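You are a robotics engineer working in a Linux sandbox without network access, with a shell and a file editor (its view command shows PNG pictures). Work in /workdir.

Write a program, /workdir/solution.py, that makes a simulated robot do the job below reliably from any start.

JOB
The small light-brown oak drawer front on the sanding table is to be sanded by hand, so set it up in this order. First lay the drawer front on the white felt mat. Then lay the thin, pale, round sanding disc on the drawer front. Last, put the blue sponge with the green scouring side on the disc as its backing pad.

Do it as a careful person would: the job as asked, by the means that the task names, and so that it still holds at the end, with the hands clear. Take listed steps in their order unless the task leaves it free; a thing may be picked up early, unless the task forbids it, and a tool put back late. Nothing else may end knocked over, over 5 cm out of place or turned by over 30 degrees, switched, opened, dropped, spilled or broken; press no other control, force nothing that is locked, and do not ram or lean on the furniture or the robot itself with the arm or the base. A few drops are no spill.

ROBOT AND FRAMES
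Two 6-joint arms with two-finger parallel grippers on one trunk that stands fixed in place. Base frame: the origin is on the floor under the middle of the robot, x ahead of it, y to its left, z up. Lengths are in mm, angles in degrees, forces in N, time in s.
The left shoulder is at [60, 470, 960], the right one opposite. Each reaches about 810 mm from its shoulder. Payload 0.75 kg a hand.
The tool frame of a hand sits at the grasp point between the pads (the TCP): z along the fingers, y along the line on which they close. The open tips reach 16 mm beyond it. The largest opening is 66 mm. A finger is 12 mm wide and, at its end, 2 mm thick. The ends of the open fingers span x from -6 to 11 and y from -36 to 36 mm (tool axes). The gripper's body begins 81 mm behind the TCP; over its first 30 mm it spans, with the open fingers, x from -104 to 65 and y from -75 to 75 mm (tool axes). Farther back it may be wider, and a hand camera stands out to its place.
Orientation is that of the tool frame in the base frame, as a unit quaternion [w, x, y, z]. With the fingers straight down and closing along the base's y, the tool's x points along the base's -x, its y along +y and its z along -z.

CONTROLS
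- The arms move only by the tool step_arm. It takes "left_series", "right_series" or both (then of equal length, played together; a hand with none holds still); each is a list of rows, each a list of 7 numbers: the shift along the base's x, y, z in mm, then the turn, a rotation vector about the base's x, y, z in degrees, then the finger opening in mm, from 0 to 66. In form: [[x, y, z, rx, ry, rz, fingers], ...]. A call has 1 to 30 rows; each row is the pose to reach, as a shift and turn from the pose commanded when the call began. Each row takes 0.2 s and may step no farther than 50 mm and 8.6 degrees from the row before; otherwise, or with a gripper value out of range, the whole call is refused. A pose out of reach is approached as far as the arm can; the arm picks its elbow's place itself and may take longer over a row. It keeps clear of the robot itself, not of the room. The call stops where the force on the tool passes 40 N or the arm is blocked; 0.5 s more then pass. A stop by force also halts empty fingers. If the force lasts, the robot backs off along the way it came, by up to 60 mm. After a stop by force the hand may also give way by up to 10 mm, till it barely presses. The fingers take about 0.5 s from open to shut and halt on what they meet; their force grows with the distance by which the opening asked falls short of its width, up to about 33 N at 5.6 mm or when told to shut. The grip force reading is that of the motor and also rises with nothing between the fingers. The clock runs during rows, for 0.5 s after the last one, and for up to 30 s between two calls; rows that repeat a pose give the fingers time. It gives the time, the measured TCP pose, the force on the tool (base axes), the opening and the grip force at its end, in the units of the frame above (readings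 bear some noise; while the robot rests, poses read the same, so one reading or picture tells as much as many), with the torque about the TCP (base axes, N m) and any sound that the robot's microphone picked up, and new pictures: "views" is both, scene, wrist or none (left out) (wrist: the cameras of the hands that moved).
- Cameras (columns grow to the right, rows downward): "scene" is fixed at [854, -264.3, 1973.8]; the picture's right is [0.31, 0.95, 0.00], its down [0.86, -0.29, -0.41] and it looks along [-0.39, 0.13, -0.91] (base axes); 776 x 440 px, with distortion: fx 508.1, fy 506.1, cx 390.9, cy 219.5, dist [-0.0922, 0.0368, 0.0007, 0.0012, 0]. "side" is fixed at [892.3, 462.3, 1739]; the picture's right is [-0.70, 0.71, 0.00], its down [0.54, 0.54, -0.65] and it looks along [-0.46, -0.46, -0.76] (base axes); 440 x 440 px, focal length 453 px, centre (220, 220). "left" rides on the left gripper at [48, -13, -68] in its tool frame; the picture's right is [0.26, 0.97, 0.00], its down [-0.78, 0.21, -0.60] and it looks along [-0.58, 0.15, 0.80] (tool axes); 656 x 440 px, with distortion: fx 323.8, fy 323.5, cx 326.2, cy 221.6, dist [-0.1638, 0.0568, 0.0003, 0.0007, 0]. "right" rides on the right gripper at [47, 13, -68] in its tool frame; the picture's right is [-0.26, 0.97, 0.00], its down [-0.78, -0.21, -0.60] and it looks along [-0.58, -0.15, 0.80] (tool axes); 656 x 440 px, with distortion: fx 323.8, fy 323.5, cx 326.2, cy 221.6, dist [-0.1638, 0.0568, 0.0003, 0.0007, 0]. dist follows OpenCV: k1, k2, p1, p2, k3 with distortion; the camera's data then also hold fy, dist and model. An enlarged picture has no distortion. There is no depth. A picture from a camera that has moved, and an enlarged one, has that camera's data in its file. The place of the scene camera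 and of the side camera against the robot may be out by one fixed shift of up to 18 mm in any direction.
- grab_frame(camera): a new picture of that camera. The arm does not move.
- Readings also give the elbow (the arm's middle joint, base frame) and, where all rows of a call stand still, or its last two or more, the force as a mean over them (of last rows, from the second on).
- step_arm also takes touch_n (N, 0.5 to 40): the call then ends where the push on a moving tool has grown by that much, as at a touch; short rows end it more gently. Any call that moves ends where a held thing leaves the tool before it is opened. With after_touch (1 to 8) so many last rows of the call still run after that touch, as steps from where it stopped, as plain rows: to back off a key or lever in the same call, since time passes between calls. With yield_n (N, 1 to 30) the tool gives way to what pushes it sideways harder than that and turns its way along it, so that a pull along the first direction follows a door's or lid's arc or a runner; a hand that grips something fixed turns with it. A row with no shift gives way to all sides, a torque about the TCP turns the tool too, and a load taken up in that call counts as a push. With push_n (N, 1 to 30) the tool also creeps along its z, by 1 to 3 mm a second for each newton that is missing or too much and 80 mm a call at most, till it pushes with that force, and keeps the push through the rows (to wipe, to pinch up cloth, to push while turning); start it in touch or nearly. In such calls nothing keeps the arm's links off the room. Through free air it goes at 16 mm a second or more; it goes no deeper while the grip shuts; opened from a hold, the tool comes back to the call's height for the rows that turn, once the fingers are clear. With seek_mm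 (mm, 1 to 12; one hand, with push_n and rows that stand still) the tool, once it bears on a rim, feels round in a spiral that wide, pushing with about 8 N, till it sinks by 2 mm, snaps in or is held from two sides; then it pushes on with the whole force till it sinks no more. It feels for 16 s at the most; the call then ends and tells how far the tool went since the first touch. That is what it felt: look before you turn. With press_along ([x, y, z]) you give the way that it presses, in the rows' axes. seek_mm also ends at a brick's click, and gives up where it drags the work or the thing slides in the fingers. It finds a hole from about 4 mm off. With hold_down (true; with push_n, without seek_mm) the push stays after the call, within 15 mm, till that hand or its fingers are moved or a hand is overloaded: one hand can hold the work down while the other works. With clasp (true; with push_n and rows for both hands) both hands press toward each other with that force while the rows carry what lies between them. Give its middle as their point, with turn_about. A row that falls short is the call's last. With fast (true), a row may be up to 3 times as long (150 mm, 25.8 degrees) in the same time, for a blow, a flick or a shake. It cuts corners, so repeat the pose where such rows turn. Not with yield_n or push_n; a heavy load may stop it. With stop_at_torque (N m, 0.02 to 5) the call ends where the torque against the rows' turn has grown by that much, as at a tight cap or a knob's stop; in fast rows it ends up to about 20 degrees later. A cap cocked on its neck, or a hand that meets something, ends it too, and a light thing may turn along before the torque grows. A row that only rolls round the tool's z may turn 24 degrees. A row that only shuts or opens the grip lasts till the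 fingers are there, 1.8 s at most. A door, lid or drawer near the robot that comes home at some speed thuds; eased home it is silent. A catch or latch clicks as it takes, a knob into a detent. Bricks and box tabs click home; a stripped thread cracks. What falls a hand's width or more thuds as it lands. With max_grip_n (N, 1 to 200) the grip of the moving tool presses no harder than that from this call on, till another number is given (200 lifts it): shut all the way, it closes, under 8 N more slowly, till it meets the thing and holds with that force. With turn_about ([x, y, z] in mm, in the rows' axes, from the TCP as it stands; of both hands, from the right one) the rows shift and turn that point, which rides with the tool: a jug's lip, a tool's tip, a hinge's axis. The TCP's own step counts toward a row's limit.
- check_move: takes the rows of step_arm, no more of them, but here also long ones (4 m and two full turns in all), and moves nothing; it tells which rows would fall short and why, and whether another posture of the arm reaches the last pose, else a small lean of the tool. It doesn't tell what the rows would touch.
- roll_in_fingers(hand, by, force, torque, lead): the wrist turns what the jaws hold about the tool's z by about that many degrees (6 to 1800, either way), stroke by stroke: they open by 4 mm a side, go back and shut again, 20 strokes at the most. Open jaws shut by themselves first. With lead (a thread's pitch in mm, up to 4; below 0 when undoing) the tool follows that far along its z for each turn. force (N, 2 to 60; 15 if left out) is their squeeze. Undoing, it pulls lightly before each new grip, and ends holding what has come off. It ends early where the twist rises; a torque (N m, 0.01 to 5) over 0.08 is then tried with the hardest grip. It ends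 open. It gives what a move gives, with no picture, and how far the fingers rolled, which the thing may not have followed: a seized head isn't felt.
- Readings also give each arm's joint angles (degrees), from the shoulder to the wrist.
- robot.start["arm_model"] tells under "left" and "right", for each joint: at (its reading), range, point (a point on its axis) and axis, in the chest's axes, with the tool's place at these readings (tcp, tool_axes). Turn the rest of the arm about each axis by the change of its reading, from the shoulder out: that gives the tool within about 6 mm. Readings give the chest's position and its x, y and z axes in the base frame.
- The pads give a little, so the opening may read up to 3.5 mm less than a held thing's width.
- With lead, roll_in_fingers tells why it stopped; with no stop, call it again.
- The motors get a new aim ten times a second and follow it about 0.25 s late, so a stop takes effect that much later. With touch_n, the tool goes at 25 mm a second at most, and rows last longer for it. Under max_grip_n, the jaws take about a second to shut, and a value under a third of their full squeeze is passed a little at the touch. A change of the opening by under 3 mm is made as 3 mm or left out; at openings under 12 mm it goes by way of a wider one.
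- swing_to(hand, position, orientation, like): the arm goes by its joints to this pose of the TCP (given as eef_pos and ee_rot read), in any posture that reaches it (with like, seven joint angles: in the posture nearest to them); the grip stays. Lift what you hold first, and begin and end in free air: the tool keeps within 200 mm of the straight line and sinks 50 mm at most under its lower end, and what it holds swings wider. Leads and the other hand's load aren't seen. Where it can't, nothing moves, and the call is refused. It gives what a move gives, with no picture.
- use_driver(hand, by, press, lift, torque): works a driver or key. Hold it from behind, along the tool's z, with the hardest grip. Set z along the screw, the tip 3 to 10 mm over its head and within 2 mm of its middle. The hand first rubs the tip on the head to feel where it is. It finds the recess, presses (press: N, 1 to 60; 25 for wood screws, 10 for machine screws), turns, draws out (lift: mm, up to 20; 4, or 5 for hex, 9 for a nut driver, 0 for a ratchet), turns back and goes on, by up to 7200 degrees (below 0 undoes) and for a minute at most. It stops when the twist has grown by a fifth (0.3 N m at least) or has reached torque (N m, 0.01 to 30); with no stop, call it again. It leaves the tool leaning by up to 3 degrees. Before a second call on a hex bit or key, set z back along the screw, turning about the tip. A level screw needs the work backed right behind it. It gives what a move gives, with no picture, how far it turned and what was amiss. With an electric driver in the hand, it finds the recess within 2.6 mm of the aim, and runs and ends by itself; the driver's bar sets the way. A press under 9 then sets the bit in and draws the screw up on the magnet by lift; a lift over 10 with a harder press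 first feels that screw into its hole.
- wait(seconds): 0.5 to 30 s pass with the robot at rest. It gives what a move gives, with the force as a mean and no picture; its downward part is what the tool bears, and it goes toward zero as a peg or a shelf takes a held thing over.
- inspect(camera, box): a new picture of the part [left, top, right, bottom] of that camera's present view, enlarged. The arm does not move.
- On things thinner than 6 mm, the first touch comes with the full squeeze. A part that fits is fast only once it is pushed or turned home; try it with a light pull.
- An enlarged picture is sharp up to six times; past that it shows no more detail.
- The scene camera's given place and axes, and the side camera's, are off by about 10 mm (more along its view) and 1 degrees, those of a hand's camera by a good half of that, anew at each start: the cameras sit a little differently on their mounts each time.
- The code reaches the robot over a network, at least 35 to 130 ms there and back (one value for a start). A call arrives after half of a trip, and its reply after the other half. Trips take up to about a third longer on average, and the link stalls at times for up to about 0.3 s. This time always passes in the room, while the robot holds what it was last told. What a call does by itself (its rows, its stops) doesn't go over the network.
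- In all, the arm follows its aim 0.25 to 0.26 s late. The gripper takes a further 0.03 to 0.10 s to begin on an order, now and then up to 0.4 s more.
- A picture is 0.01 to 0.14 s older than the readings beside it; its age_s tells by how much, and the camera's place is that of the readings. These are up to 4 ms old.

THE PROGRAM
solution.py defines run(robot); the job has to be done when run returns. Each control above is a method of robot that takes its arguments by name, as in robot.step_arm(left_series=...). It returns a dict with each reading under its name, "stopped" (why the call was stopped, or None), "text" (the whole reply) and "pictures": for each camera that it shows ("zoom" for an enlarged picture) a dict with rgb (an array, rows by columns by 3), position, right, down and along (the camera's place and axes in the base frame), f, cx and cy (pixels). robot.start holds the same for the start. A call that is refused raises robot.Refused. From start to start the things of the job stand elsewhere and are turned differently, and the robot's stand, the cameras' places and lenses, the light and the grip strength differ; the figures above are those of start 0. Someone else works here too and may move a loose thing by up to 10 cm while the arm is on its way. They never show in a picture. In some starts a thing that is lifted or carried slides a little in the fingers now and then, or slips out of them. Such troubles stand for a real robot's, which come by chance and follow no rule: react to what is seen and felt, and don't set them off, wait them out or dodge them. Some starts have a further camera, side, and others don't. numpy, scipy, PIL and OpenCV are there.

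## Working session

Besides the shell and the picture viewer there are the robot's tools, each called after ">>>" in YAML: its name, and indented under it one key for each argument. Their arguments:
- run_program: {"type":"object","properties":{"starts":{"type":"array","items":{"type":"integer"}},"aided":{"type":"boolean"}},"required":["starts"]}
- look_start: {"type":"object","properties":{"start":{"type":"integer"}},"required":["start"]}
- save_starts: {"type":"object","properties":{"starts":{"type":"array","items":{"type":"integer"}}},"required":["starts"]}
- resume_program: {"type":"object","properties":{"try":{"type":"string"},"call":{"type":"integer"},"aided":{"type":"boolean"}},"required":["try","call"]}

Start 0 reads:
t: 0.0
left_eef_pos: [307.4, 176.6, 1123.9]
left_ee_rot: [-0.003, 0.0, 1.0, 0.004]
left_ft_force: [-0.5, -0.2, 0.2]
left_ft_torque: [-0.04, -0.04, 0.01]
left_opening: 65.9
left_grasp_force: 0.0
left_joint angles: [49.9, 6.8, 0.0, 69.1, 0.0, 104.7, 49.8]
left_elbow: [121.0, 396.9, 1251.1]
right_eef_pos: [366.6, -669.5, 1090.8]
right_ee_rot: [-0.016, 0.0, 1.0, 0.01]
right_ft_force: [-1.1, 0.0, -0.2]
right_ft_torque: [0.04, 0.02, 0.0]
right_opening: 65.9
right_grasp_force: 0.0
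right_joint angles: [-33.0, 3.0, 0.0, 80.5, -0.1, 98.7, -33.0]
right_elbow: [122.9, -510.9, 1256.1]
chest position: [0.0, -0.1, 960.0]
chest axes: [[1.0, 0.0, 0.0], [0.0, 1.0, 0.0], [0.0, 0.0, 1.0]]
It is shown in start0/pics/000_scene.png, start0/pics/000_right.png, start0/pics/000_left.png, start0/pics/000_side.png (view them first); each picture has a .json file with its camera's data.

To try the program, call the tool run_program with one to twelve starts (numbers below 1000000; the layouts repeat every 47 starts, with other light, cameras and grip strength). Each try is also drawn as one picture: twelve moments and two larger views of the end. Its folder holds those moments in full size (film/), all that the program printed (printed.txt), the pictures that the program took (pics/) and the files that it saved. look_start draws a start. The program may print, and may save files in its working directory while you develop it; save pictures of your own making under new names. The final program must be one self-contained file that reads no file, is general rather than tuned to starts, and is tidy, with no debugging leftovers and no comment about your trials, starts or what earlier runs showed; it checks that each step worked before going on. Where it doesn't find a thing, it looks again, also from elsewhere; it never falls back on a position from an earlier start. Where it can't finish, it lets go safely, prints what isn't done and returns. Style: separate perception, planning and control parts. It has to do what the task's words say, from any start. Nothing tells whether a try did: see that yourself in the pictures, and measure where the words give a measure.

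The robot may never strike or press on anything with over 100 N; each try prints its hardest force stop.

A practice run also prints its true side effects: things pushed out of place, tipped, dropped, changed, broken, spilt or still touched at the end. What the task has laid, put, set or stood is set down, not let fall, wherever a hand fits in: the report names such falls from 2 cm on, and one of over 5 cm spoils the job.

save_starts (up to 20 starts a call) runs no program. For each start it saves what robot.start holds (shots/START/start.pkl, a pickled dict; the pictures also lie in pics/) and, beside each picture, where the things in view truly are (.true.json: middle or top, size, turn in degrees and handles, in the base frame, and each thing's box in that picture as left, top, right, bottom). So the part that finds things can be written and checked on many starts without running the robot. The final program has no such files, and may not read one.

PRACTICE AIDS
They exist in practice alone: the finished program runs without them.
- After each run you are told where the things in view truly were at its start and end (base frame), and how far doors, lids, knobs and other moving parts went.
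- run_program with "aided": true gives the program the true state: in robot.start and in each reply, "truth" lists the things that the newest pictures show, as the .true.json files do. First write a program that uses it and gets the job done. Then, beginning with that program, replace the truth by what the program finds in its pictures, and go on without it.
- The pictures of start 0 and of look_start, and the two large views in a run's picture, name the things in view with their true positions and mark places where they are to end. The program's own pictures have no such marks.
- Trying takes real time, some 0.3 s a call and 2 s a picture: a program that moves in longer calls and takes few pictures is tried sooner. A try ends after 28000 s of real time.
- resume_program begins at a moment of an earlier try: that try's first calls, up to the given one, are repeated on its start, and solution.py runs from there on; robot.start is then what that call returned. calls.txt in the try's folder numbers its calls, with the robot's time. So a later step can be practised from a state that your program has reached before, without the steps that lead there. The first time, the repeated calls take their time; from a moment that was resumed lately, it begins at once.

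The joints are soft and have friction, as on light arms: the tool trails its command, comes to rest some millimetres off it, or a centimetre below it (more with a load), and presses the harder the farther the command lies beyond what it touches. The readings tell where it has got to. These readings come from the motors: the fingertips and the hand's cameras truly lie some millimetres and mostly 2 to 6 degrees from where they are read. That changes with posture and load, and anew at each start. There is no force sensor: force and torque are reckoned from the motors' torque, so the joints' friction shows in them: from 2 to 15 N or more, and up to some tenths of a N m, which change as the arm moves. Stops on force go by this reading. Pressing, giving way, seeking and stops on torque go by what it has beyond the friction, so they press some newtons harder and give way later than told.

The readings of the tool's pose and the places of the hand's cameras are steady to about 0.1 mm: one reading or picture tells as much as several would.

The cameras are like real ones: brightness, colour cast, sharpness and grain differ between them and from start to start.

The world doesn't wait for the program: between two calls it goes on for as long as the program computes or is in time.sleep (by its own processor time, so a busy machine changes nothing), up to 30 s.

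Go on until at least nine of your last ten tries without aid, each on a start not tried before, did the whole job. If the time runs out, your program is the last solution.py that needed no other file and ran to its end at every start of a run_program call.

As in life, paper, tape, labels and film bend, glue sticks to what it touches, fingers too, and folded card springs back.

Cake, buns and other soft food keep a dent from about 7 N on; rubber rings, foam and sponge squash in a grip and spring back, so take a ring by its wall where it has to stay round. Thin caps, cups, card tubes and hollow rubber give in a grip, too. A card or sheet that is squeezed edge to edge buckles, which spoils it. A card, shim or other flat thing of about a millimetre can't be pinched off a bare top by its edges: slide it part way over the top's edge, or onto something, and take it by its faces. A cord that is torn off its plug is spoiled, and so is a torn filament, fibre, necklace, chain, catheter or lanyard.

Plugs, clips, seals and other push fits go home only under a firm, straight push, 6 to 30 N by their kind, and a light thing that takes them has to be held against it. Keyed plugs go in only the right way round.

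```bash
cd /workdir; ls -laR . | head -50; cat start0/pics/*.json
```

```text
.:
total 16
drwxr-xr-x  4 agent agent 4096 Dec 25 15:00 .
drwxr-xr-x 22 root  root  4096 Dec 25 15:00 ..
drwxr-xr-x  2 agent agent 4096 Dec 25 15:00 pics
drwxr-xr-x  3 agent agent 4096 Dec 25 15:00 start0

./pics:
total 8
drwxr-xr-x 2 agent agent 4096 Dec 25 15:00 .
drwxr-xr-x 4 agent agent 4096 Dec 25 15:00 ..

./start0:
total 12
drwxr-xr-x 3 agent agent 4096 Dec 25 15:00 .
drwxr-xr-x 4 agent agent 4096 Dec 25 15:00 ..
drwxr-xr-x 2 agent agent 4096 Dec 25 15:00 pics

./start0/pics:
total 1644
drwxr-xr-x 2 agent agent   4096 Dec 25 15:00 .
drwxr-xr-x 3 agent agent   4096 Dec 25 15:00 ..
-rw-r--r-- 1 agent agent    274 Jan  1  1970 000_left.json
-rw-r--r-- 1 agent agent 381931 Jan  1  1970 000_left.png
-rw-r--r-- 1 agent agent    275 Jan  1  1970 000_right.json
-rw-r--r-- 1 agent agent 433341 Jan  1  1970 000_right.png
-rw-r--r-- 1 agent agent    274 Jan  1  1970 000_scene.json
-rw-r--r-- 1 agent agent 485088 Jan  1  1970 000_scene.png
-rw-r--r-- 1 agent agent    196 Jan  1  1970 000_side.json
-rw-r--r-- 1 agent agent 348768 Jan  1  1970 000_side.png
{"position": [260.2, 163.8, 1191.8], "right": [-0.2556, 0.9667, 0.0107], "down": [0.7797, 0.1997, 0.5934], "along": [0.5716, 0.1599, -0.8048], "f": 323.8, "cx": 326.2, "cy": 221.6, "fy": 323.5, "dist": [-0.1638, 0.0568, 0.0003, 0.0007, 0], "model": "radial", "age_s": 0.028}{"position": [321.0, -658.7, 1161.0], "right": [0.2574, 0.9663, 0.0113], "down": [0.7945, -0.2182, 0.5666], "along": [0.5499, -0.1368, -0.8239], "f": 323.8, "cx": 326.2, "cy": 221.6, "fy": 323.5, "dist": [-0.1638, 0.0568, 0.0003, 0.0007, 0], "model": "radial", "age_s": 0.04}{"position": [854.0, -264.3, 1973.8], "right": [0.3145, 0.9493, 0.0], "down": [0.8642, -0.2863, -0.4138], "along":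 [-0.3928, 0.1301, -0.9104], "f": 508.1, "cx": 390.9, "cy": 219.5, "fy": 506.1, "dist": [-0.0922, 0.0368, 0.0007, 0.0012, 0], "model": "radial", "age_s": 0.082}{"position": [892.3, 462.3, 1739.0], "right": [-0.7037, 0.7105, 0.0], "down": [0.5416, 0.5365, -0.6472], "along": [-0.4598, -0.4554, -0.7623], "f": 452.9, "cx": 220.0, "cy": 220.0, "age_s": 0.076}
```

View /workdir/start0/pics/000_scene.png

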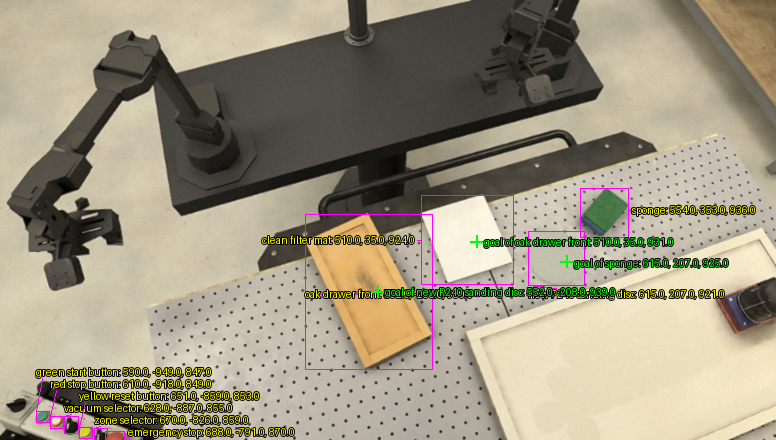

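View /workdir/start0/pics/000_right.png

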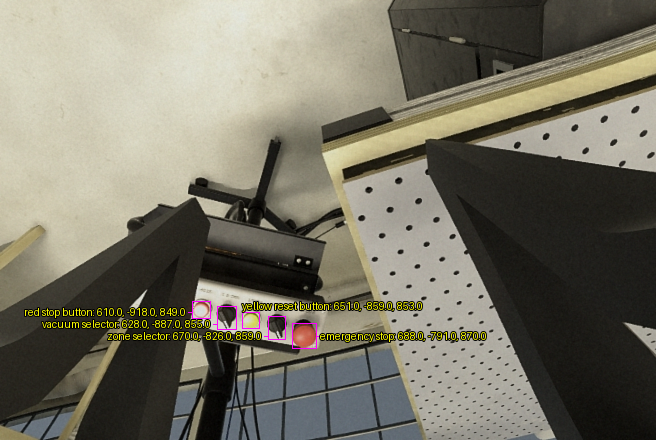

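View /workdir/start0/pics/000_left.png

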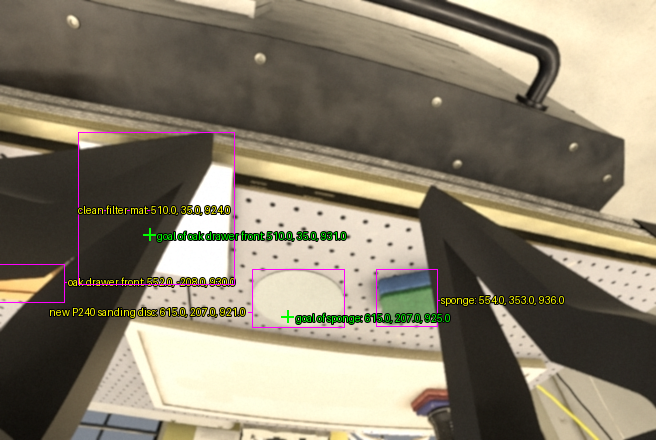

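View /workdir/start0/pics/000_side.png

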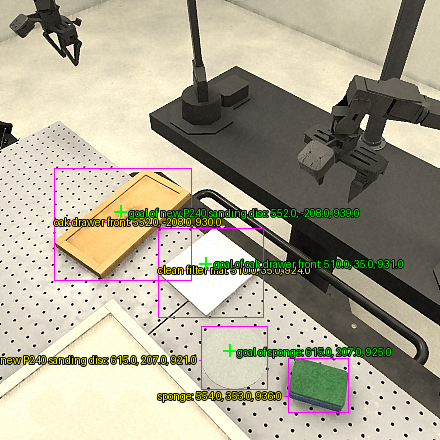

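>>> save_starts:
  starts: [0,1,2,3,4,5,6,7,8,9,10,11,12,13,14,15,16,17,18,19]

```text
shots/0: start.pkl, pics/000_scene.true.json, pics/000_right.true.json, pics/000_left.true.json, pics/000_side.true.json
shots/1: start.pkl, pics/000_scene.true.json, pics/000_right.true.json, pics/000_left.true.json, pics/000_side.true.json
shots/2: start.pkl, pics/000_scene.true.json, pics/000_right.true.json, pics/000_left.true.json, pics/000_side.true.json
shots/3: start.pkl, pics/000_scene.true.json, pics/000_right.true.json, pics/000_left.true.json, pics/000_side.true.json
shots/4: start.pkl, pics/000_scene.true.json, pics/000_right.true.json, pics/000_left.true.json, pics/000_side.true.json
shots/5: start.pkl, pics/000_scene.true.json, pics/000_right.true.json, pics/000_left.true.json, pics/000_side.true.json
shots/6: start.pkl, pics/000_scene.true.json, pics/000_right.true.json, pics/000_left.true.json, pics/000_side.true.json
shots/7: start.pkl, pics/000_scene.true.json, pics/000_right.true.json, pics/000_left.true.json, pics/000_side.true.json
shots/8: start.pkl, pics/000_scene.true.json, pics/000_right.true.json, pics/000_left.true.json, pics/000_side.true.json
shots/9: start.pkl, pics/000_scene.true.json, pics/000_right.true.json, pics/000_left.true.json, pics/000_side.true.json
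shots/10: start.pkl, pics/000_scene.true.json, pics/000_right.true.json, pics/000_left.true.json, pics/000_side.true.json
shots/11: start.pkl, pics/000_scene.true.json, pics/000_right.true.json, pics/000_left.true.json, pics/000_side.true.json
shots/12: start.pkl, pics/000_scene.true.json, pics/000_right.true.json, pics/000_left.true.json, pics/000_side.true.json
shots/13: start.pkl, pics/000_scene.true.json, pics/000_right.true.json, pics/000_left.true.json, pics/000_side.true.json
shots/14: start.pkl, pics/000_scene.true.json, pics/000_right.true.json, pics/000_left.true.json, pics/000_side.true.json
shots/15: start.pkl, pics/000_scene.true.json, pics/000_right.true.json, pics/000_left.true.json, pics/000_side.true.json
shots/16: start.pkl, pics/000_scene.true.json, pics/000_right.true.json, pics/000_left.true.json, pics/000_side.true.json
shots/17: start.pkl, pics/000_scene.true.json, pics/000_right.true.json, pics/000_left.true.json, pics/000_side.true.json
shots/18: start.pkl, pics/000_scene.true.json, pics/000_right.true.json, pics/000_left.true.json, pics/000_side.true.json
shots/19: start.pkl, pics/000_scene.true.json, pics/000_right.true.json, pics/000_left.true.json, pics/000_side.true.json
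```

```bash
cd /workdir; ls -R shots | head -40; nproc; free -g; python3 -c "import cv2, scipy, numpy; print(cv2.__version__, scipy.__version__, numpy.__version__)"; pip list 2>/dev/null | head -50
```

```text
shots:
0
1
10
11
12
13
14
15
16
17
18
19
2
3
4
5
6
7
8
9

shots/0:
pics
start.pkl

shots/0/pics:
000_left.json
000_left.png
000_left.true.json
000_right.json
000_right.png
000_right.true.json
000_scene.json
000_scene.png
000_scene.true.json
000_side.json
000_side.png
000_side.true.json

2
               total        used        free      shared  buff/cache   available
Mem:               3           0           3           0           0           3
Swap:              0           0           0
4.12.0 1.16.1 2.3.5
```

```bash
cd /workdir; cat shots/0/pics/000_scene.true.json; echo; python3 -c "
import pickle
d=pickle.load(open('shots/0/start.pkl','rb'))
for k,v in d.items():
    if k=='pictures':
        for c,p in v.items(): print(c,{a:(b if a!='rgb' else b.shape) for a,b in p.items()})
    else: print(k,':',v)
"
```

```text
{"time_s": 0.0, "things": [{"name": "oak drawer front", "centre": [552.0, -208.0, 930.0], "size": [300.0, 150.0, 21.0], "yaw": 8.0, "tilt": 0, "foot_top_z": [920.0, 941.0], "box": [305, 214, 432, 369]}, {"name": "clean filter mat", "centre": [510.0, 35.0, 924.0], "size": [152.0, 8.0, 172.0], "yaw": -90.0, "tilt": 90, "foot_top_z": [920.0, 928.0], "box": [421, 195, 513, 284]}, {"name": "new P240 sanding disc", "centre": [615.0, 207.0, 921.0], "size": [125.0, 125.0, 2.0], "yaw": -77.0, "tilt": 0, "foot_top_z": [920.0, 922.0], "box": [528, 231, 584, 285]}, {"name": "sponge", "centre": [554.0, 353.0, 936.0], "corners": [[602.0, 328.0, 923.0], [560.0, 407.0, 937.0], [506.0, 378.0, 923.0], [549.0, 299.0, 923.0]], "top_z": 952.0, "box": [580, 188, 628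, 237]}, {"name": "emergency stop", "centre": [688.0, -791.0, 870.0], "handles": [[686.0, -790.0, 875.0]], "moves": "slides", "axis": [0.4, -0.22, -0.89], "now": 0.0, "shut_open": [0.0, 6.0], "box": [105, 431, 124, 447]}, {"name": "zone selector", "centre": [670.0, -826.0, 859.0], "handles": [[668.0, -825.0, 864.0]], "moves": "turns", "axis": [0.4, -0.22, -0.89], "pivot": [675.0, -829.0, 849.0], "now": 0.0, "shut_open": [0.0, 90.0], "box": [94, 428, 107, 444]}, {"name": "vacuum selector", "centre": [628.0, -887.0, 855.0], "handles": [[626.0, -886.0, 860.0]], "moves": "turns", "axis": [0.4, -0.22, -0.89], "pivot": [633.0, -890.0, 845.0], "now": 0.0, "shut_open": [0.0, 60.0], "box": [64, 416, 78, 433]}, {"name": "yellow reset button", "centre": [651.0, -859.0, 853.0], "handles": [[649.0, -858.0, 857.0]], "moves": "slides", "axis": [0.4, -0.22, -0.89], "now": -0.0, "shut_open": [0.0, 4.0], "box": [79, 427, 92, 438]}, {"name": "red stop button", "centre": [610.0, -918.0, 849.0], "handles": [[609.0, -917.0, 853.0]], "moves": "slides", "axis": [0.4, -0.22, -0.89], "now": -0.0, "shut_open": [0.0, 4.0], "box": [50, 416, 63, 428]}, {"name": "green start button", "centre": [590.0, -949.0, 847.0], "handles": [[588.0, -948.0, 851.0]], "moves": "slides", "axis": [0.4, -0.22, -0.89], "now": -0.0, "shut_open": [0.0, 4.0], "box": [36, 411, 49, 422]}]}
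stopped : None
text : t: 0.0
left_eef_pos: [307.4, 176.6, 1123.9]
left_ee_rot: [-0.003, 0.0, 1.0, 0.004]
left_ft_force: [-0.5, -0.2, 0.2]
left_ft_torque: [-0.04, -0.04, 0.01]
left_opening: 65.9
left_grasp_force: 0.0
left_joint angles: [49.9, 6.8, 0.0, 69.1, 0.0, 104.7, 49.8]
left_elbow: [121.0, 396.9, 1251.1]
right_eef_pos: [366.6, -669.5, 1090.8]
right_ee_rot: [-0.016, 0.0, 1.0, 0.01]
right_ft_force: [-1.1, 0.0, -0.2]
right_ft_torque: [0.04, 0.02, 0.0]
right_opening: 65.9
right_grasp_force: 0.0
right_joint angles: [-33.0, 3.0, 0.0, 80.5, -0.1, 98.7, -33.0]
right_elbow: [122.9, -510.9, 1256.1]
chest position: [0.0, -0.1, 960.0]
chest axes: [[1.0, 0.0, 0.0], [0.0, 1.0, 0.0], [0.0, 0.0, 1.0]]
t : 0.0
left_eef_pos : [307.4, 176.6, 1123.9]
left_ee_rot : [-0.003, 0.0, 1.0, 0.004]
left_ft_force : [-0.5, -0.2, 0.2]
left_ft_torque : [-0.04, -0.04, 0.01]
left_opening : 65.9
left_grasp_force : 0.0
left_joint angles : [49.9, 6.8, 0.0, 69.1, 0.0, 104.7, 49.8]
left_elbow : [121.0, 396.9, 1251.1]
right_eef_pos : [366.6, -669.5, 1090.8]
right_ee_rot : [-0.016, 0.0, 1.0, 0.01]
right_ft_force : [-1.1, 0.0, -0.2]
right_ft_torque : [0.04, 0.02, 0.0]
right_opening : 65.9
right_grasp_force : 0.0
right_joint angles : [-33.0, 3.0, 0.0, 80.5, -0.1, 98.7, -33.0]
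right_elbow : [122.9, -510.9, 1256.1]
chest position : [0.0, -0.1, 960.0]
chest axes : [[1.0, 0.0, 0.0], [0.0, 1.0, 0.0], [0.0, 0.0, 1.0]]
scene {'position': array([ 854. , -264.3, 1973.8]), 'right': array([0.3145, 0.9493, 0.    ]), 'down': array([ 0.8642, -0.2863, -0.4138]), 'along': array([-0.3928,  0.1301, -0.9104]), 'f': 508.1, 'cx': 390.9, 'cy': 219.5, 'fy': 506.1, 'dist': array([-0.0922,  0.0368,  0.0007,  0.0012,  0.    ]), 'model': 'radial', 'age_s': 0.082, 'rgb': (440, 776, 3)}
right {'position': array([ 321. , -658.7, 1161. ]), 'right': array([0.2574, 0.9663, 0.0113]), 'down': array([ 0.7945, -0.2182,  0.5666]), 'along': array([ 0.5499, -0.1368, -0.8239]), 'f': 323.8, 'cx': 326.2, 'cy': 221.6, 'fy': 323.5, 'dist': array([-0.1638,  0.0568,  0.0003,  0.0007,  0.    ]), 'model': 'radial', 'age_s': 0.04, 'rgb': (440, 656, 3)}
left {'position': array([ 260.2,  163.8, 1191.8]), 'right': array([-0.2556,  0.9667,  0.0107]), 'down': array([0.7797, 0.1997, 0.5934]), 'along': array([ 0.5716,  0.1599, -0.8048]), 'f': 323.8, 'cx': 326.2, 'cy': 221.6, 'fy': 323.5, 'dist': array([-0.1638,  0.0568,  0.0003,  0.0007,  0.    ]), 'model': 'radial', 'age_s': 0.028, 'rgb': (440, 656, 3)}
side {'position': array([ 892.3,  462.3, 1739. ]), 'right': array([-0.7037,  0.7105,  0.    ]), 'down': array([ 0.5416,  0.5365, -0.6472]), 'along': array([-0.4598, -0.4554, -0.7623]), 'f': 452.9, 'cx': 220.0, 'cy': 220.0, 'age_s': 0.076, 'rgb': (440, 440, 3)}
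arm_model : {'left': {'at': [49.87, 6.85, 0.0, 69.1, -0.02, 104.71, 49.81], 'range': [[-175.0, 175.0], [-104.0, 70.0], [0.0, 0.0], [2.0, 178.0], [-175.0, 175.0], [-105.0, 126.0], [-175.0, 175.0]], 'point': [[60.0, 470.0, -48.0], [60.0, 470.0, 0.0], [60.0, 470.0, 0.0], [121.2, 397.4, 290.8], [246.2, 249.1, 339.3], [308.7, 174.9, 363.6], [308.0, 175.9, 258.9]], 'axis': [[0.0, 0.0, -1.0], [0.7646, 0.6445, 0.0], [0.0, 0.0, 0.0], [0.7646, 0.6445, 0.0], [-0.6252, 0.7417, -0.2428], [0.7646, 0.6446, 0.0004], [0.0071, -0.0089, 0.9999]], 'slides': [False, False, False, False, False, False, False], 'tcp': [307.4, 176.7, 163.9], 'tool_axes': [[-1.0, 0.0001, 0.0063], [0.0002, 1.0, 0.0089], [-0.0063, 0.0089, -0.9999]]}, 'right': {'at': [-33.0, 3.04, 0.0, 80.46, -0.06, 98.7, -32.99], 'range': [[-175.0, 175.0], [-104.0, 70.0], [0.0, 0.0], [2.0, 178.0], [-175.0, 175.0], [-105.0, 126.0], [-175.0, 175.0]], 'point': [[60.0, -470.0, -48.1], [60.0, -470.0, 0.0], [60.0, -470.0, 0.0], [123.2, -511.0, 296.4], [289.9, -619.3, 319.1], [373.2, -673.4, 330.4], [369.8, -671.3, 225.7]], 'axis': [[0.0, 0.0, 1.0], [0.5446, 0.8387, 0.0], [0.0, 0.0, 0.0], [0.5446, 0.8387, 0.0], [0.8333, -0.5411, 0.1133], [0.5447, 0.8386, -0.0011], [-0.0327, 0.0199, -0.9993]], 'slides': [False, False, False, False, False, False, False], 'tcp': [366.7, -669.4, 130.8], 'tool_axes': [[-0.9995, 0.0009, 0.0319], [0.0015, 0.9998, 0.0199], [-0.0319, 0.0199, -0.9993]]}}
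```

>>> save_starts:
  starts: [20,21,22,23,24,25,26,27,28,29,30,31,32,33]

```text
shots/20: start.pkl, pics/000_scene.true.json, pics/000_right.true.json, pics/000_left.true.json, pics/000_side.true.json
shots/21: start.pkl, pics/000_scene.true.json, pics/000_right.true.json, pics/000_left.true.json, pics/000_side.true.json
shots/22: start.pkl, pics/000_scene.true.json, pics/000_right.true.json, pics/000_left.true.json, pics/000_side.true.json
shots/23: start.pkl, pics/000_scene.true.json, pics/000_right.true.json, pics/000_left.true.json, pics/000_side.true.json
shots/24: start.pkl, pics/000_scene.true.json, pics/000_right.true.json, pics/000_left.true.json, pics/000_side.true.json
shots/25: start.pkl, pics/000_scene.true.json, pics/000_right.true.json, pics/000_left.true.json, pics/000_side.true.json
shots/26: start.pkl, pics/000_scene.true.json, pics/000_right.true.json, pics/000_left.true.json, pics/000_side.true.json
shots/27: start.pkl, pics/000_scene.true.json, pics/000_right.true.json, pics/000_left.true.json, pics/000_side.true.json
shots/28: start.pkl, pics/000_scene.true.json, pics/000_right.true.json, pics/000_left.true.json, pics/000_side.true.json
shots/29: start.pkl, pics/000_scene.true.json, pics/000_right.true.json, pics/000_left.true.json, pics/000_side.true.json
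shots/30: start.pkl, pics/000_scene.true.json, pics/000_right.true.json, pics/000_left.true.json, pics/000_side.true.json
shots/31: start.pkl, pics/000_scene.true.json, pics/000_right.true.json, pics/000_left.true.json, pics/000_side.true.json
shots/32: start.pkl, pics/000_scene.true.json, pics/000_right.true.json, pics/000_left.true.json, pics/000_side.true.json
shots/33: start.pkl, pics/000_scene.true.json, pics/000_right.true.json, pics/000_left.true.json, pics/000_side.true.json
```

```bash
cd /workdir; mkdir -p dev; cat > dev/ls.py <<'E'
import pickle,json,sys,glob,os
import numpy as np
for s in sorted(int(x) for x in os.listdir('shots')):
    d=pickle.load(open(f'shots/{s}/start.pkl','rb'))
    th={}
    for f in glob.glob(f'shots/{s}/pics/*.true.json'):
        for t in json.load(open(f))['things']: th[t['name']]=t
    print(s,list(d['pictures']),d['left_eef_pos'],d['right_eef_pos'],d['chest position'], d['arm_model']['left']['point'][1])
    for n,t in th.items():
        if 'button' in n or 'selector' in n or 'stop' in n: continue
        print('    ',n,t['centre'],t.get('size'),t.get('yaw'),t.get('foot_top_z'),t.get('corners'),t.get('top_z'))
E
python3 dev/ls.py
```

```text
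0 ['scene', 'right', 'left', 'side'] [307.4, 176.6, 1123.9] [366.6, -669.5, 1090.8] [0.0, -0.1, 960.0] [60.0, 470.0, 0.0]
     oak drawer front [552.0, -208.0, 930.0] [300.0, 150.0, 21.0] 8.0 [920.0, 941.0] None None
     clean filter mat [510.0, 35.0, 924.0] [152.0, 8.0, 172.0] -90.0 [920.0, 928.0] None None
     new P240 sanding disc [615.0, 207.0, 921.0] [125.0, 125.0, 2.0] -77.0 [920.0, 922.0] None None
     sponge [554.0, 353.0, 936.0] None None None [[602.0, 328.0, 923.0], [560.0, 407.0, 937.0], [506.0, 378.0, 923.0], [549.0, 299.0, 923.0]] 952.0
1 ['scene', 'right', 'left', 'side'] [313.8, 164.9, 1103.9] [334.0, -711.9, 1093.3] [-0.1, -0.1, 960.0] [60.0, 470.0, 0.0]
     oak drawer front [562.0, -313.0, 930.0] [300.0, 150.0, 21.0] -85.0 [920.0, 941.0] None None
     clean filter mat [510.0, -65.0, 924.0] [152.0, 8.0, 172.0] -90.0 [920.0, 928.0] None None
     new P240 sanding disc [537.0, 119.0, 921.0] [125.0, 125.0, 2.0] 42.0 [920.0, 922.0] None None
     sponge [522.0, 313.0, 936.0] None None None [[574.0, 328.0, 923.0], [488.0, 355.0, 923.0], [470.0, 297.0, 923.0], [556.0, 271.0, 937.0]] 952.0
2 ['scene', 'right', 'left', 'side'] [309.1, 173.4, 1103.4] [361.0, -677.5, 1089.4] [-0.0, -0.1, 959.9] [60.0, 470.0, 0.0]
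     oak drawer front [580.0, -255.0, 930.0] [300.0, 150.0, 21.0] -11.0 [920.0, 941.0] None None
     clean filter mat [510.0, -15.0, 924.0] [152.0, 8.0, 172.0] -90.0 [920.0, 928.0] None None
     new P240 sanding disc [522.0, 171.0, 921.0] [125.0, 125.0, 2.0] 11.0 [920.0, 922.0] None None
     sponge [509.0, 408.0, 936.0] None None None [[555.0, 436.0, 923.0], [501.0, 461.0, 937.0], [463.0, 380.0, 949.0], [517.0, 355.0, 937.0]] 952.0
3 ['scene', 'right', 'left', 'side'] [375.2, 330.1, 1103.8] [379.8, -647.3, 1091.6] [-0.1, -0.2, 960.1] [60.0, 470.0, 0.0]
     oak drawer front [497.0, -231.0, 930.0] [300.0, 150.0, 21.0] 179.0 [920.0, 941.0] None None
     clean filter mat [460.0, -15.0, 924.0] [152.0, 8.0, 172.0] -90.0 [920.0, 928.0] None None
     new P240 sanding disc [537.0, 225.0, 921.0] [125.0, 125.0, 2.0] -136.0 [920.0, 922.0] None None
     sponge [509.0, 515.0, 936.0] None None None [[555.0, 486.0, 923.0], [519.0, 568.0, 949.0], [464.0, 544.0, 923.0], [500.0, 462.0, 923.0]] 952.0
4 ['scene', 'right', 'left', 'side'] [340.7, 242.8, 1103.8] [365.7, -669.3, 1087.7] [0.1, 0.1, 960.0] [60.0, 470.0, 0.0]
     oak drawer front [522.0, -246.0, 930.0] [300.0, 150.0, 21.0] -4.0 [920.0, 941.0] None None
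     clean filter mat [460.0, -15.0, 924.0] [152.0, 8.0, 172.0] -90.0 [920.0, 928.0] None None
     new P240 sanding disc [476.0, 204.0, 921.0] [125.0, 125.0, 2.0] -108.0 [920.0, 922.0] None None
     sponge [497.0, 395.0, 936.0] None None None [[547.0, 375.0, 923.0], [497.0, 449.0, 937.0], [447.0, 415.0, 923.0], [498.0, 341.0, 923.0]] 952.0
5 ['scene', 'right', 'left', 'side'] [260.0, 129.1, 1102.8] [279.1, -79.7, 1102.7] [0.1, 0.2, 960.1] [60.0, 470.0, 0.0]
     oak drawer front [497.0, -295.0, 930.0] [300.0, 150.0, 21.0] -3.0 [920.0, 941.0] None None
     clean filter mat [460.0, -65.0, 924.0] [152.0, 8.0, 172.0] -90.0 [920.0, 928.0] None None
     new P240 sanding disc [455.0, 103.0, 921.0] [125.0, 125.0, 2.0] -73.0 [920.0, 922.0] None None
     sponge [462.0, 382.0, 936.0] None None None [[503.0, 347.0, 923.0], [479.0, 433.0, 923.0], [421.0, 417.0, 923.0], [445.0, 331.0, 937.0]] 952.0
6 ['scene', 'right', 'left', 'side'] [294.3, 196.3, 1104.1] [273.2, -633.2, 1124.9] [0.0, -0.2, 960.2] [60.0, 470.0, 0.0]
     oak drawer front [575.0, -312.0, 930.0] [300.0, 150.0, 21.0] -36.0 [920.0, 941.0] None None
     clean filter mat [510.0, -65.0, 924.0] [152.0, 8.0, 172.0] -90.0 [920.0, 928.0] None None
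     new P240 sanding disc [526.0, 206.0, 921.0] [125.0, 125.0, 2.0] 108.0 [920.0, 922.0] None None
     sponge [497.0, 373.0, 936.0] None None None [[548.0, 389.0, 923.0], [502.0, 427.0, 923.0], [446.0, 357.0, 949.0], [492.0, 319.0, 923.0]] 952.0
7 ['scene', 'right', 'left', 'side'] [333.6, 252.6, 1103.5] [369.2, -665.4, 1087.7] [-0.1, -0.1, 959.9] [60.0, 470.0, 0.0]
     oak drawer front [501.0, -267.0, 930.0] [300.0, 150.0, 21.0] 40.0 [920.0, 941.0] None None
     clean filter mat [460.0, -15.0, 924.0] [152.0, 8.0, 172.0] -90.0 [920.0, 928.0] None None
     new P240 sanding disc [490.0, 171.0, 921.0] [125.0, 125.0, 2.0] -76.0 [920.0, 922.0] None None
     sponge [562.0, 486.0, 936.0] None None None [[616.0, 491.0, 923.0], [578.0, 537.0, 923.0], [508.0, 481.0, 949.0], [546.0, 434.0, 923.0]] 952.0
8 ['scene', 'right', 'left', 'side'] [269.0, 109.6, 1130.6] [319.9, -727.0, 1088.9] [0.0, -0.1, 959.8] [60.0, 470.0, 0.0]
     oak drawer front [569.0, -362.0, 930.0] [300.0, 150.0, 21.0] -156.0 [920.0, 941.0] None None
     clean filter mat [510.0, -115.0, 924.0] [152.0, 8.0, 172.0] -90.0 [920.0, 928.0] None None
     new P240 sanding disc [501.0, 139.0, 921.0] [125.0, 125.0, 2.0] 99.0 [920.0, 922.0] None None
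     sponge [626.0, 270.0, 936.0] None None None [[664.0, 308.0, 937.0], [605.0, 320.0, 923.0], [588.0, 232.0, 923.0], [647.0, 220.0, 923.0]] 952.0
9 ['scene', 'right', 'left', 'side'] [310.1, 170.7, 1103.5] [371.7, -659.9, 1091.2] [-0.0, 0.0, 959.9] [60.0, 470.0, 0.0]
     oak drawer front [574.0, -212.0, 930.0] [300.0, 150.0, 21.0] 92.0 [920.0, 941.0] None None
     clean filter mat [510.0, 35.0, 924.0] [152.0, 8.0, 172.0] -90.0 [920.0, 928.0] None None
     new P240 sanding disc [622.0, 203.0, 921.0] [125.0, 125.0, 2.0] 92.0 [920.0, 922.0] None None
     sponge [558.0, 434.0, 936.0] None None None [[609.0, 417.0, 923.0], [593.0, 475.0, 923.0], [507.0, 451.0, 937.0], [523.0, 393.0, 923.0]] 952.0
10 ['scene', 'right', 'left', 'side'] [262.3, 123.7, 1103.7] [357.2, -683.2, 1091.2] [-0.1, -0.1, 959.8] [60.0, 470.0, 0.0]
     oak drawer front [553.0, -331.0, 930.0] [300.0, 150.0, 21.0] 153.0 [920.0, 941.0] None None
     clean filter mat [510.0, -65.0, 924.0] [152.0, 8.0, 172.0] -90.0 [920.0, 928.0] None None
     new P240 sanding disc [534.0, 244.0, 921.0] [125.0, 125.0, 2.0] -140.0 [920.0, 922.0] None None
     sponge [514.0, 417.0, 936.0] None None None [[568.0, 415.0, 949.0], [536.0, 466.0, 923.0], [460.0, 418.0, 923.0], [492.0, 368.0, 937.0]] 952.0
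11 ['scene', 'right', 'left', 'side'] [315.4, 161.4, 1103.7] [351.7, -690.3, 1091.9] [0.1, -0.0, 960.0] [60.0, 470.0, 0.0]
     oak drawer front [555.0, -308.0, 930.0] [300.0, 150.0, 21.0] -23.0 [920.0, 941.0] None None
     clean filter mat [510.0, -65.0, 924.0] [152.0, 8.0, 172.0] -90.0 [920.0, 928.0] None None
     new P240 sanding disc [549.0, 217.0, 921.0] [125.0, 125.0, 2.0] 14.0 [920.0, 922.0] None None
     sponge [529.0, 371.0, 936.0] None None None [[576.0, 397.0, 923.0], [487.0, 405.0, 937.0], [482.0, 345.0, 923.0], [571.0, 337.0, 923.0]] 952.0
12 ['scene', 'right', 'left', 'side'] [356.3, 264.1, 1103.8] [374.5, -657.0, 1090.8] [0.0, 0.0, 960.0] [60.0, 470.0, 0.0]
     oak drawer front [503.0, -261.0, 930.0] [300.0, 150.0, 21.0] 29.0 [920.0, 941.0] None None
     clean filter mat [460.0, -15.0, 924.0] [152.0, 8.0, 172.0] -90.0 [920.0, 928.0] None None
     new P240 sanding disc [465.0, 205.0, 921.0] [125.0, 125.0, 2.0] -159.0 [920.0, 922.0] None None
     sponge [532.0, 494.0, 936.0] None None None [[582.0, 514.0, 923.0], [495.0, 533.0, 949.0], [482.0, 474.0, 923.0], [570.0, 455.0, 923.0]] 952.0
13 ['scene', 'right', 'left', 'side'] [260.1, 127.7, 1103.4] [338.9, -706.0, 1091.8] [0.0, 0.1, 960.1] [60.0, 470.0, 0.0]
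     oak drawer front [590.0, -297.0, 930.0] [300.0, 150.0, 21.0] 0.0 [920.0, 941.0] None None
     clean filter mat [560.0, -65.0, 924.0] [152.0, 8.0, 172.0] -90.0 [920.0, 928.0] None None
     new P240 sanding disc [619.0, 145.0, 921.0] [125.0, 125.0, 2.0] -93.0 [920.0, 922.0] None None
     sponge [690.0, 329.0, 936.0] None None None [[744.0, 336.0, 949.0], [704.0, 381.0, 923.0], [637.0, 322.0, 923.0], [676.0, 277.0, 937.0]] 952.0
14 ['scene', 'right', 'left', 'side'] [263.2, 122.6, 1103.9] [356.6, -683.7, 1092.5] [0.1, 0.1, 960.1] [60.0, 470.0, 0.0]
     oak drawer front [540.0, -247.0, 930.0] [300.0, 150.0, 21.0] 0.0 [920.0, 941.0] None None
     clean filter mat [510.0, -15.0, 924.0] [152.0, 8.0, 172.0] -90.0 [920.0, 928.0] None None
     new P240 sanding disc [520.0, 151.0, 921.0] [125.0, 125.0, 2.0] -90.0 [920.0, 922.0] None None
     sponge [546.0, 374.0, 936.0] None None None [[600.0, 377.0, 923.0], [564.0, 425.0, 923.0], [492.0, 371.0, 937.0], [528.0, 323.0, 923.0]] 952.0
15 ['scene', 'right', 'left', 'side'] [301.4, 186.7, 1103.9] [374.8, -654.6, 1090.0] [0.0, 0.1, 959.9] [60.0, 470.0, 0.0]
     oak drawer front [547.0, -249.0, 930.0] [300.0, 150.0, 21.0] 11.0 [920.0, 941.0] None None
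     clean filter mat [510.0, -15.0, 924.0] [152.0, 8.0, 172.0] -90.0 [920.0, 928.0] None None
     new P240 sanding disc [545.0, 271.0, 921.0] [125.0, 125.0, 2.0] 116.0 [920.0, 922.0] None None
     sponge [535.0, 466.0, 936.0] None None None [[580.0, 436.0, 923.0], [580.0, 496.0, 923.0], [490.0, 496.0, 937.0], [490.0, 436.0, 923.0]] 952.0
16 ['scene', 'right', 'left', 'side'] [272.4, 99.4, 1123.6] [330.6, -716.3, 1091.1] [0.0, 0.0, 959.9] [60.0, 470.0, 0.0]
     oak drawer front [587.0, -361.0, 930.0] [300.0, 150.0, 21.0] -36.0 [920.0, 941.0] None None
     clean filter mat [510.0, -115.0, 924.0] [152.0, 8.0, 172.0] -90.0 [920.0, 928.0] None None
     new P240 sanding disc [508.0, 106.0, 921.0] [125.0, 125.0, 2.0] 70.0 [920.0, 922.0] None None
     sponge [483.0, 390.0, 936.0] None None None [[522.0, 427.0, 949.0], [464.0, 440.0, 923.0], [444.0, 353.0, 923.0], [502.0, 340.0, 937.0]] 952.0
17 ['scene', 'right', 'left', 'side'] [337.8, 247.3, 1104.1] [281.0, -73.1, 1102.2] [0.2, 0.2, 960.0] [60.0, 470.0, 0.0]
     oak drawer front [501.0, -271.0, 930.0] [300.0, 150.0, 21.0] 40.0 [920.0, 941.0] None None
     clean filter mat [460.0, -15.0, 924.0] [152.0, 8.0, 172.0] -90.0 [920.0, 928.0] None None
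     new P240 sanding disc [547.0, 199.0, 921.0] [125.0, 125.0, 2.0] 48.0 [920.0, 922.0] None None
     sponge [456.0, 445.0, 936.0] None None None [[490.0, 487.0, 937.0], [431.0, 493.0, 923.0], [422.0, 403.0, 923.0], [481.0, 397.0, 923.0]] 952.0
18 ['scene', 'right', 'left', 'side'] [307.0, 176.3, 1103.7] [371.5, -661.2, 1090.3] [-0.0, -0.1, 960.0] [60.0, 470.0, 0.0]
     oak drawer front [529.0, -255.0, 930.0] [300.0, 150.0, 21.0] 20.0 [920.0, 941.0] None None
     clean filter mat [460.0, -15.0, 924.0] [152.0, 8.0, 172.0] -90.0 [920.0, 928.0] None None
     new P240 sanding disc [481.0, 239.0, 921.0] [125.0, 125.0, 2.0] -99.0 [920.0, 922.0] None None
     sponge [571.0, 442.0, 936.0] None None None [[601.0, 397.0, 923.0], [601.0, 486.0, 949.0], [541.0, 487.0, 923.0], [541.0, 397.0, 923.0]] 952.0
19 ['scene', 'right', 'left', 'side'] [340.6, 243.4, 1104.0] [375.7, -654.2, 1088.5] [-0.1, 0.1, 960.0] [60.0, 470.0, 0.0]
     oak drawer front [554.0, -273.0, 930.0] [300.0, 150.0, 21.0] -21.0 [920.0, 941.0] None None
     clean filter mat [510.0, -15.0, 924.0] [152.0, 8.0, 172.0] -90.0 [920.0, 928.0] None None
     new P240 sanding disc [542.0, 212.0, 921.0] [125.0, 125.0, 2.0] -53.0 [920.0, 922.0] None None
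     sponge [487.0, 545.0, 936.0] None None None [[533.0, 574.0, 937.0], [478.0, 598.0, 923.0], [442.0, 516.0, 923.0], [496.0, 492.0, 923.0]] 952.0
20 ['scene', 'right', 'left', 'side'] [266.3, 114.3, 1103.2] [344.1, -700.5, 1090.5] [0.0, 0.0, 960.1] [60.0, 470.0, 0.0]
     oak drawer front [557.0, -315.0, 930.0] [300.0, 150.0, 21.0] -27.0 [920.0, 941.0] None None
     clean filter mat [510.0, -65.0, 924.0] [152.0, 8.0, 172.0] -90.0 [920.0, 928.0] None None
     new P240 sanding disc [554.0, 138.0, 921.0] [125.0, 125.0, 2.0] 76.0 [920.0, 922.0] None None
     sponge [632.0, 392.0, 936.0] None None None [[676.0, 423.0, 949.0], [621.0, 445.0, 923.0], [588.0, 361.0, 923.0], [643.0, 339.0, 937.0]] 952.0
21 ['scene', 'right', 'left', 'side'] [305.0, 181.3, 1103.7] [344.0, -700.3, 1092.2] [-0.1, 0.2, 960.0] [60.0, 470.0, 0.0]
     oak drawer front [553.0, -326.0, 930.0] [300.0, 150.0, 21.0] -143.0 [920.0, 941.0] None None
     clean filter mat [510.0, -65.0, 924.0] [152.0, 8.0, 172.0] -90.0 [920.0, 928.0] None None
     new P240 sanding disc [602.0, 129.0, 921.0] [125.0, 125.0, 2.0] 49.0 [920.0, 922.0] None None
     sponge [491.0, 407.0, 936.0] None None None [[532.0, 442.0, 949.0], [474.0, 458.0, 923.0], [450.0, 372.0, 923.0], [508.0, 356.0, 937.0]] 952.0
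22 ['scene', 'right', 'left', 'side'] [294.9, 196.1, 1103.3] [370.0, -665.3, 1114.2] [-0.1, 0.0, 959.9] [60.0, 470.0, 0.0]
     oak drawer front [521.0, -254.0, 930.0] [300.0, 150.0, 21.0] -151.0 [920.0, 941.0] None None
     clean filter mat [460.0, -15.0, 924.0] [152.0, 8.0, 172.0] -90.0 [920.0, 928.0] None None
     new P240 sanding disc [458.0, 165.0, 921.0] [125.0, 125.0, 2.0] 90.0 [920.0, 922.0] None None
     sponge [437.0, 457.0, 936.0] None None None [[485.0, 482.0, 949.0], [432.0, 511.0, 923.0], [390.0, 432.0, 923.0], [442.0, 403.0, 937.0]] 952.0
23 ['scene', 'right', 'left', 'side'] [271.5, 103.1, 1103.1] [310.8, -169.7, 1142.2] [-0.0, 0.0, 959.9] [60.0, 470.0, 0.0]
     oak drawer front [499.0, -367.0, 930.0] [300.0, 150.0, 21.0] 138.0 [920.0, 941.0] None None
     clean filter mat [460.0, -115.0, 924.0] [152.0, 8.0, 172.0] -90.0 [920.0, 928.0] None None
     new P240 sanding disc [532.0, 118.0, 921.0] [125.0, 125.0, 2.0] 0.0 [920.0, 922.0] None None
     sponge [455.0, 288.0, 936.0] None None None [[494.0, 326.0, 937.0], [435.0, 338.0, 923.0], [416.0, 250.0, 923.0], [475.0, 238.0, 923.0]] 952.0
24 ['scene', 'right', 'left', 'side'] [309.8, 171.6, 1136.3] [331.2, -714.1, 1093.5] [-0.1, 0.0, 959.8] [60.0, 470.0, 0.0]
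     oak drawer front [551.0, -311.0, 930.0] [300.0, 150.0, 21.0] 27.0 [920.0, 941.0] None None
     clean filter mat [510.0, -65.0, 924.0] [152.0, 8.0, 172.0] -90.0 [920.0, 928.0] None None
     new P240 sanding disc [530.0, 108.0, 921.0] [125.0, 125.0, 2.0] -80.0 [920.0, 922.0] None None
     sponge [654.0, 299.0, 936.0] None None None [[703.0, 320.0, 923.0], [615.0, 336.0, 923.0], [605.0, 277.0, 937.0], [693.0, 262.0, 949.0]] 952.0
25 ['scene', 'right', 'left', 'side'] [267.1, 113.6, 1128.4] [345.9, -698.1, 1090.2] [-0.0, 0.3, 960.1] [60.0, 470.0, 0.0]
     oak drawer front [540.0, -247.0, 930.0] [300.0, 150.0, 21.0] 0.0 [920.0, 941.0] None None
     clean filter mat [510.0, -15.0, 924.0] [152.0, 8.0, 172.0] -90.0 [920.0, 928.0] None None
     new P240 sanding disc [520.0, 146.0, 921.0] [125.0, 125.0, 2.0] -90.0 [920.0, 922.0] None None
     sponge [580.0, 276.0, 936.0] None None None [[613.0, 233.0, 923.0], [608.0, 322.0, 937.0], [548.0, 319.0, 923.0], [553.0, 229.0, 923.0]] 952.0
26 ['scene', 'right', 'left', 'side'] [316.0, 160.3, 1102.8] [326.9, -719.7, 1089.2] [-0.0, 0.1, 960.1] [60.0, 470.0, 0.0]
     oak drawer front [550.0, -364.0, 930.0] [300.0, 150.0, 21.0] 39.0 [920.0, 941.0] None None
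     clean filter mat [510.0, -115.0, 924.0] [152.0, 8.0, 172.0] -90.0 [920.0, 928.0] None None
     new P240 sanding disc [555.0, 114.0, 921.0] [125.0, 125.0, 2.0] -77.0 [920.0, 922.0] None None
     sponge [502.0, 356.0, 936.0] None None None [[552.0, 376.0, 923.0], [503.0, 410.0, 923.0], [452.0, 336.0, 937.0], [501.0, 302.0, 923.0]] 952.0
27 ['scene', 'right', 'left', 'side'] [260.5, 127.0, 1103.7] [327.2, -719.1, 1093.1] [0.1, 0.0, 960.0] [60.0, 470.0, 0.0]
     oak drawer front [507.0, -333.0, 930.0] [300.0, 150.0, 21.0] -20.0 [920.0, 941.0] None None
     clean filter mat [460.0, -115.0, 924.0] [152.0, 8.0, 172.0] -90.0 [920.0, 928.0] None None
     new P240 sanding disc [564.0, 78.0, 921.0] [125.0, 125.0, 2.0] 70.0 [920.0, 922.0] None None
     sponge [522.0, 364.0, 936.0] None None None [[574.0, 351.0, 949.0], [554.0, 407.0, 937.0], [470.0, 377.0, 923.0], [490.0, 321.0, 937.0]] 952.0
28 ['scene', 'right', 'left', 'side'] [320.2, 270.1, 1105.0] [280.6, -73.4, 1102.7] [-0.0, 0.1, 960.0] [60.0, 470.0, 0.0]
     oak drawer front [490.0, -247.0, 930.0] [300.0, 150.0, 21.0] 0.0 [920.0, 941.0] None None
     clean filter mat [460.0, -15.0, 924.0] [152.0, 8.0, 172.0] -90.0 [920.0, 928.0] None None
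     new P240 sanding disc [565.0, 185.0, 921.0] [125.0, 125.0, 2.0] -17.0 [920.0, 922.0] None None
     sponge [463.0, 541.0, 936.0] None None None [[517.0, 544.0, 923.0], [440.0, 590.0, 923.0], [409.0, 538.0, 937.0], [486.0, 492.0, 949.0]] 952.0
29 ['scene', 'right', 'left', 'side'] [279.1, 217.7, 1127.0] [375.4, -655.4, 1090.9] [0.0, -0.0, 960.1] [60.0, 470.0, 0.0]
     oak drawer front [516.0, -258.0, 930.0] [300.0, 150.0, 21.0] -92.0 [920.0, 941.0] None None
     clean filter mat [510.0, -15.0, 924.0] [152.0, 8.0, 172.0] -90.0 [920.0, 928.0] None None
     new P240 sanding disc [522.0, 210.0, 921.0] [125.0, 125.0, 2.0] 82.0 [920.0, 922.0] None None
     sponge [491.0, 512.0, 936.0] None None None [[544.0, 500.0, 923.0], [482.0, 565.0, 923.0], [439.0, 524.0, 949.0], [500.0, 459.0, 937.0]] 952.0
30 ['scene', 'right', 'left', 'side'] [274.7, 93.5, 1102.4] [326.7, -719.6, 1090.3] [-0.1, -0.0, 960.0] [60.0, 470.0, 0.0]
     oak drawer front [556.0, -316.0, 930.0] [300.0, 150.0, 21.0] 179.0 [920.0, 941.0] None None
     clean filter mat [510.0, -65.0, 924.0] [152.0, 8.0, 172.0] -90.0 [920.0, 928.0] None None
     new P240 sanding disc [516.0, 130.0, 921.0] [125.0, 125.0, 2.0] 26.0 [920.0, 922.0] None None
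     sponge [650.0, 245.0, 936.0] None None None [[692.0, 279.0, 937.0], [634.0, 296.0, 923.0], [608.0, 211.0, 923.0], [666.0, 193.0, 923.0]] 952.0
31 ['scene', 'right', 'left', 'side'] [307.3, 176.6, 1103.4] [278.1, -82.7, 1103.1] [0.2, -0.0, 960.0] [60.0, 470.0, 0.0]
     oak drawer front [548.0, -326.0, 930.0] [300.0, 150.0, 21.0] 168.0 [920.0, 941.0] None None
     clean filter mat [510.0, -65.0, 924.0] [152.0, 8.0, 172.0] -90.0 [920.0, 928.0] None None
     new P240 sanding disc [579.0, 91.0, 921.0] [125.0, 125.0, 2.0] -85.0 [920.0, 922.0] None None
     sponge [636.0, 392.0, 936.0] None None None [[683.0, 365.0, 923.0], [643.0, 445.0, 923.0], [590.0, 419.0, 937.0], [629.0, 338.0, 949.0]] 952.0
32 ['scene', 'right', 'left', 'side'] [298.7, 190.3, 1103.8] [354.5, -686.5, 1090.8] [0.0, -0.0, 959.9] [60.0, 470.0, 0.0]
     oak drawer front [582.0, -266.0, 930.0] [300.0, 150.0, 21.0] 1.0 [920.0, 941.0] None None
     clean filter mat [510.0, -15.0, 924.0] [152.0, 8.0, 172.0] -90.0 [920.0, 928.0] None None
     new P240 sanding disc [609.0, 157.0, 921.0] [125.0, 125.0, 2.0] -10.0 [920.0, 922.0] None None
     sponge [584.0, 387.0, 936.0] None None None [[638.0, 386.0, 923.0], [564.0, 437.0, 937.0], [530.0, 388.0, 923.0], [604.0, 337.0, 923.0]] 952.0
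33 ['scene', 'right', 'left', 'side'] [311.5, 169.4, 1130.5] [344.1, -699.7, 1092.2] [-0.2, -0.1, 959.9] [60.0, 470.0, 0.0]
     oak drawer front [577.0, -296.0, 930.0] [300.0, 150.0, 21.0] 8.0 [920.0, 941.0] None None
     clean filter mat [510.0, -65.0, 924.0] [152.0, 8.0, 172.0] -90.0 [920.0, 928.0] None None
     new P240 sanding disc [526.0, 167.0, 921.0] [125.0, 125.0, 2.0] 97.0 [920.0, 922.0] None None
     sponge [526.0, 337.0, 936.0] None None None [[568.0, 304.0, 923.0], [541.0, 389.0, 923.0], [484.0, 370.0, 923.0], [511.0, 285.0, 937.0]] 952.0
```

```bash
cd /workdir; cat > dev/mont.py <<'E'
import pickle,sys,cv2,numpy as np
cam=sys.argv[1]; ss=[int(x) for x in sys.argv[3:]]
ims=[]
for s in ss:
    d=pickle.load(open(f'shots/{s}/start.pkl','rb'))
    im=d['pictures'][cam]['rgb'][:,:,::-1].copy()
    cv2.putText(im,str(s),(5,25),0,0.8,(0,0,255),2)
    ims.append(im)
n=2 if cam!='side' else 4
while len(ims)%n: ims.append(ims[0]*0)
cv2.imwrite(sys.argv[2],np.vstack([np.hstack(ims[i:i+n]) for i in range(0,len(ims),n)]))
E
python3 dev/mont.py scene dev/m1.png 0 1 2 3 4 5; python3 dev/mont.py scene dev/m2.png 6 7 8 9 13 23;  python3 dev/mont.py side dev/m3.png 0 1 2 3 4 5 6 7 8 9 13 23
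```

```text
(no output)
```

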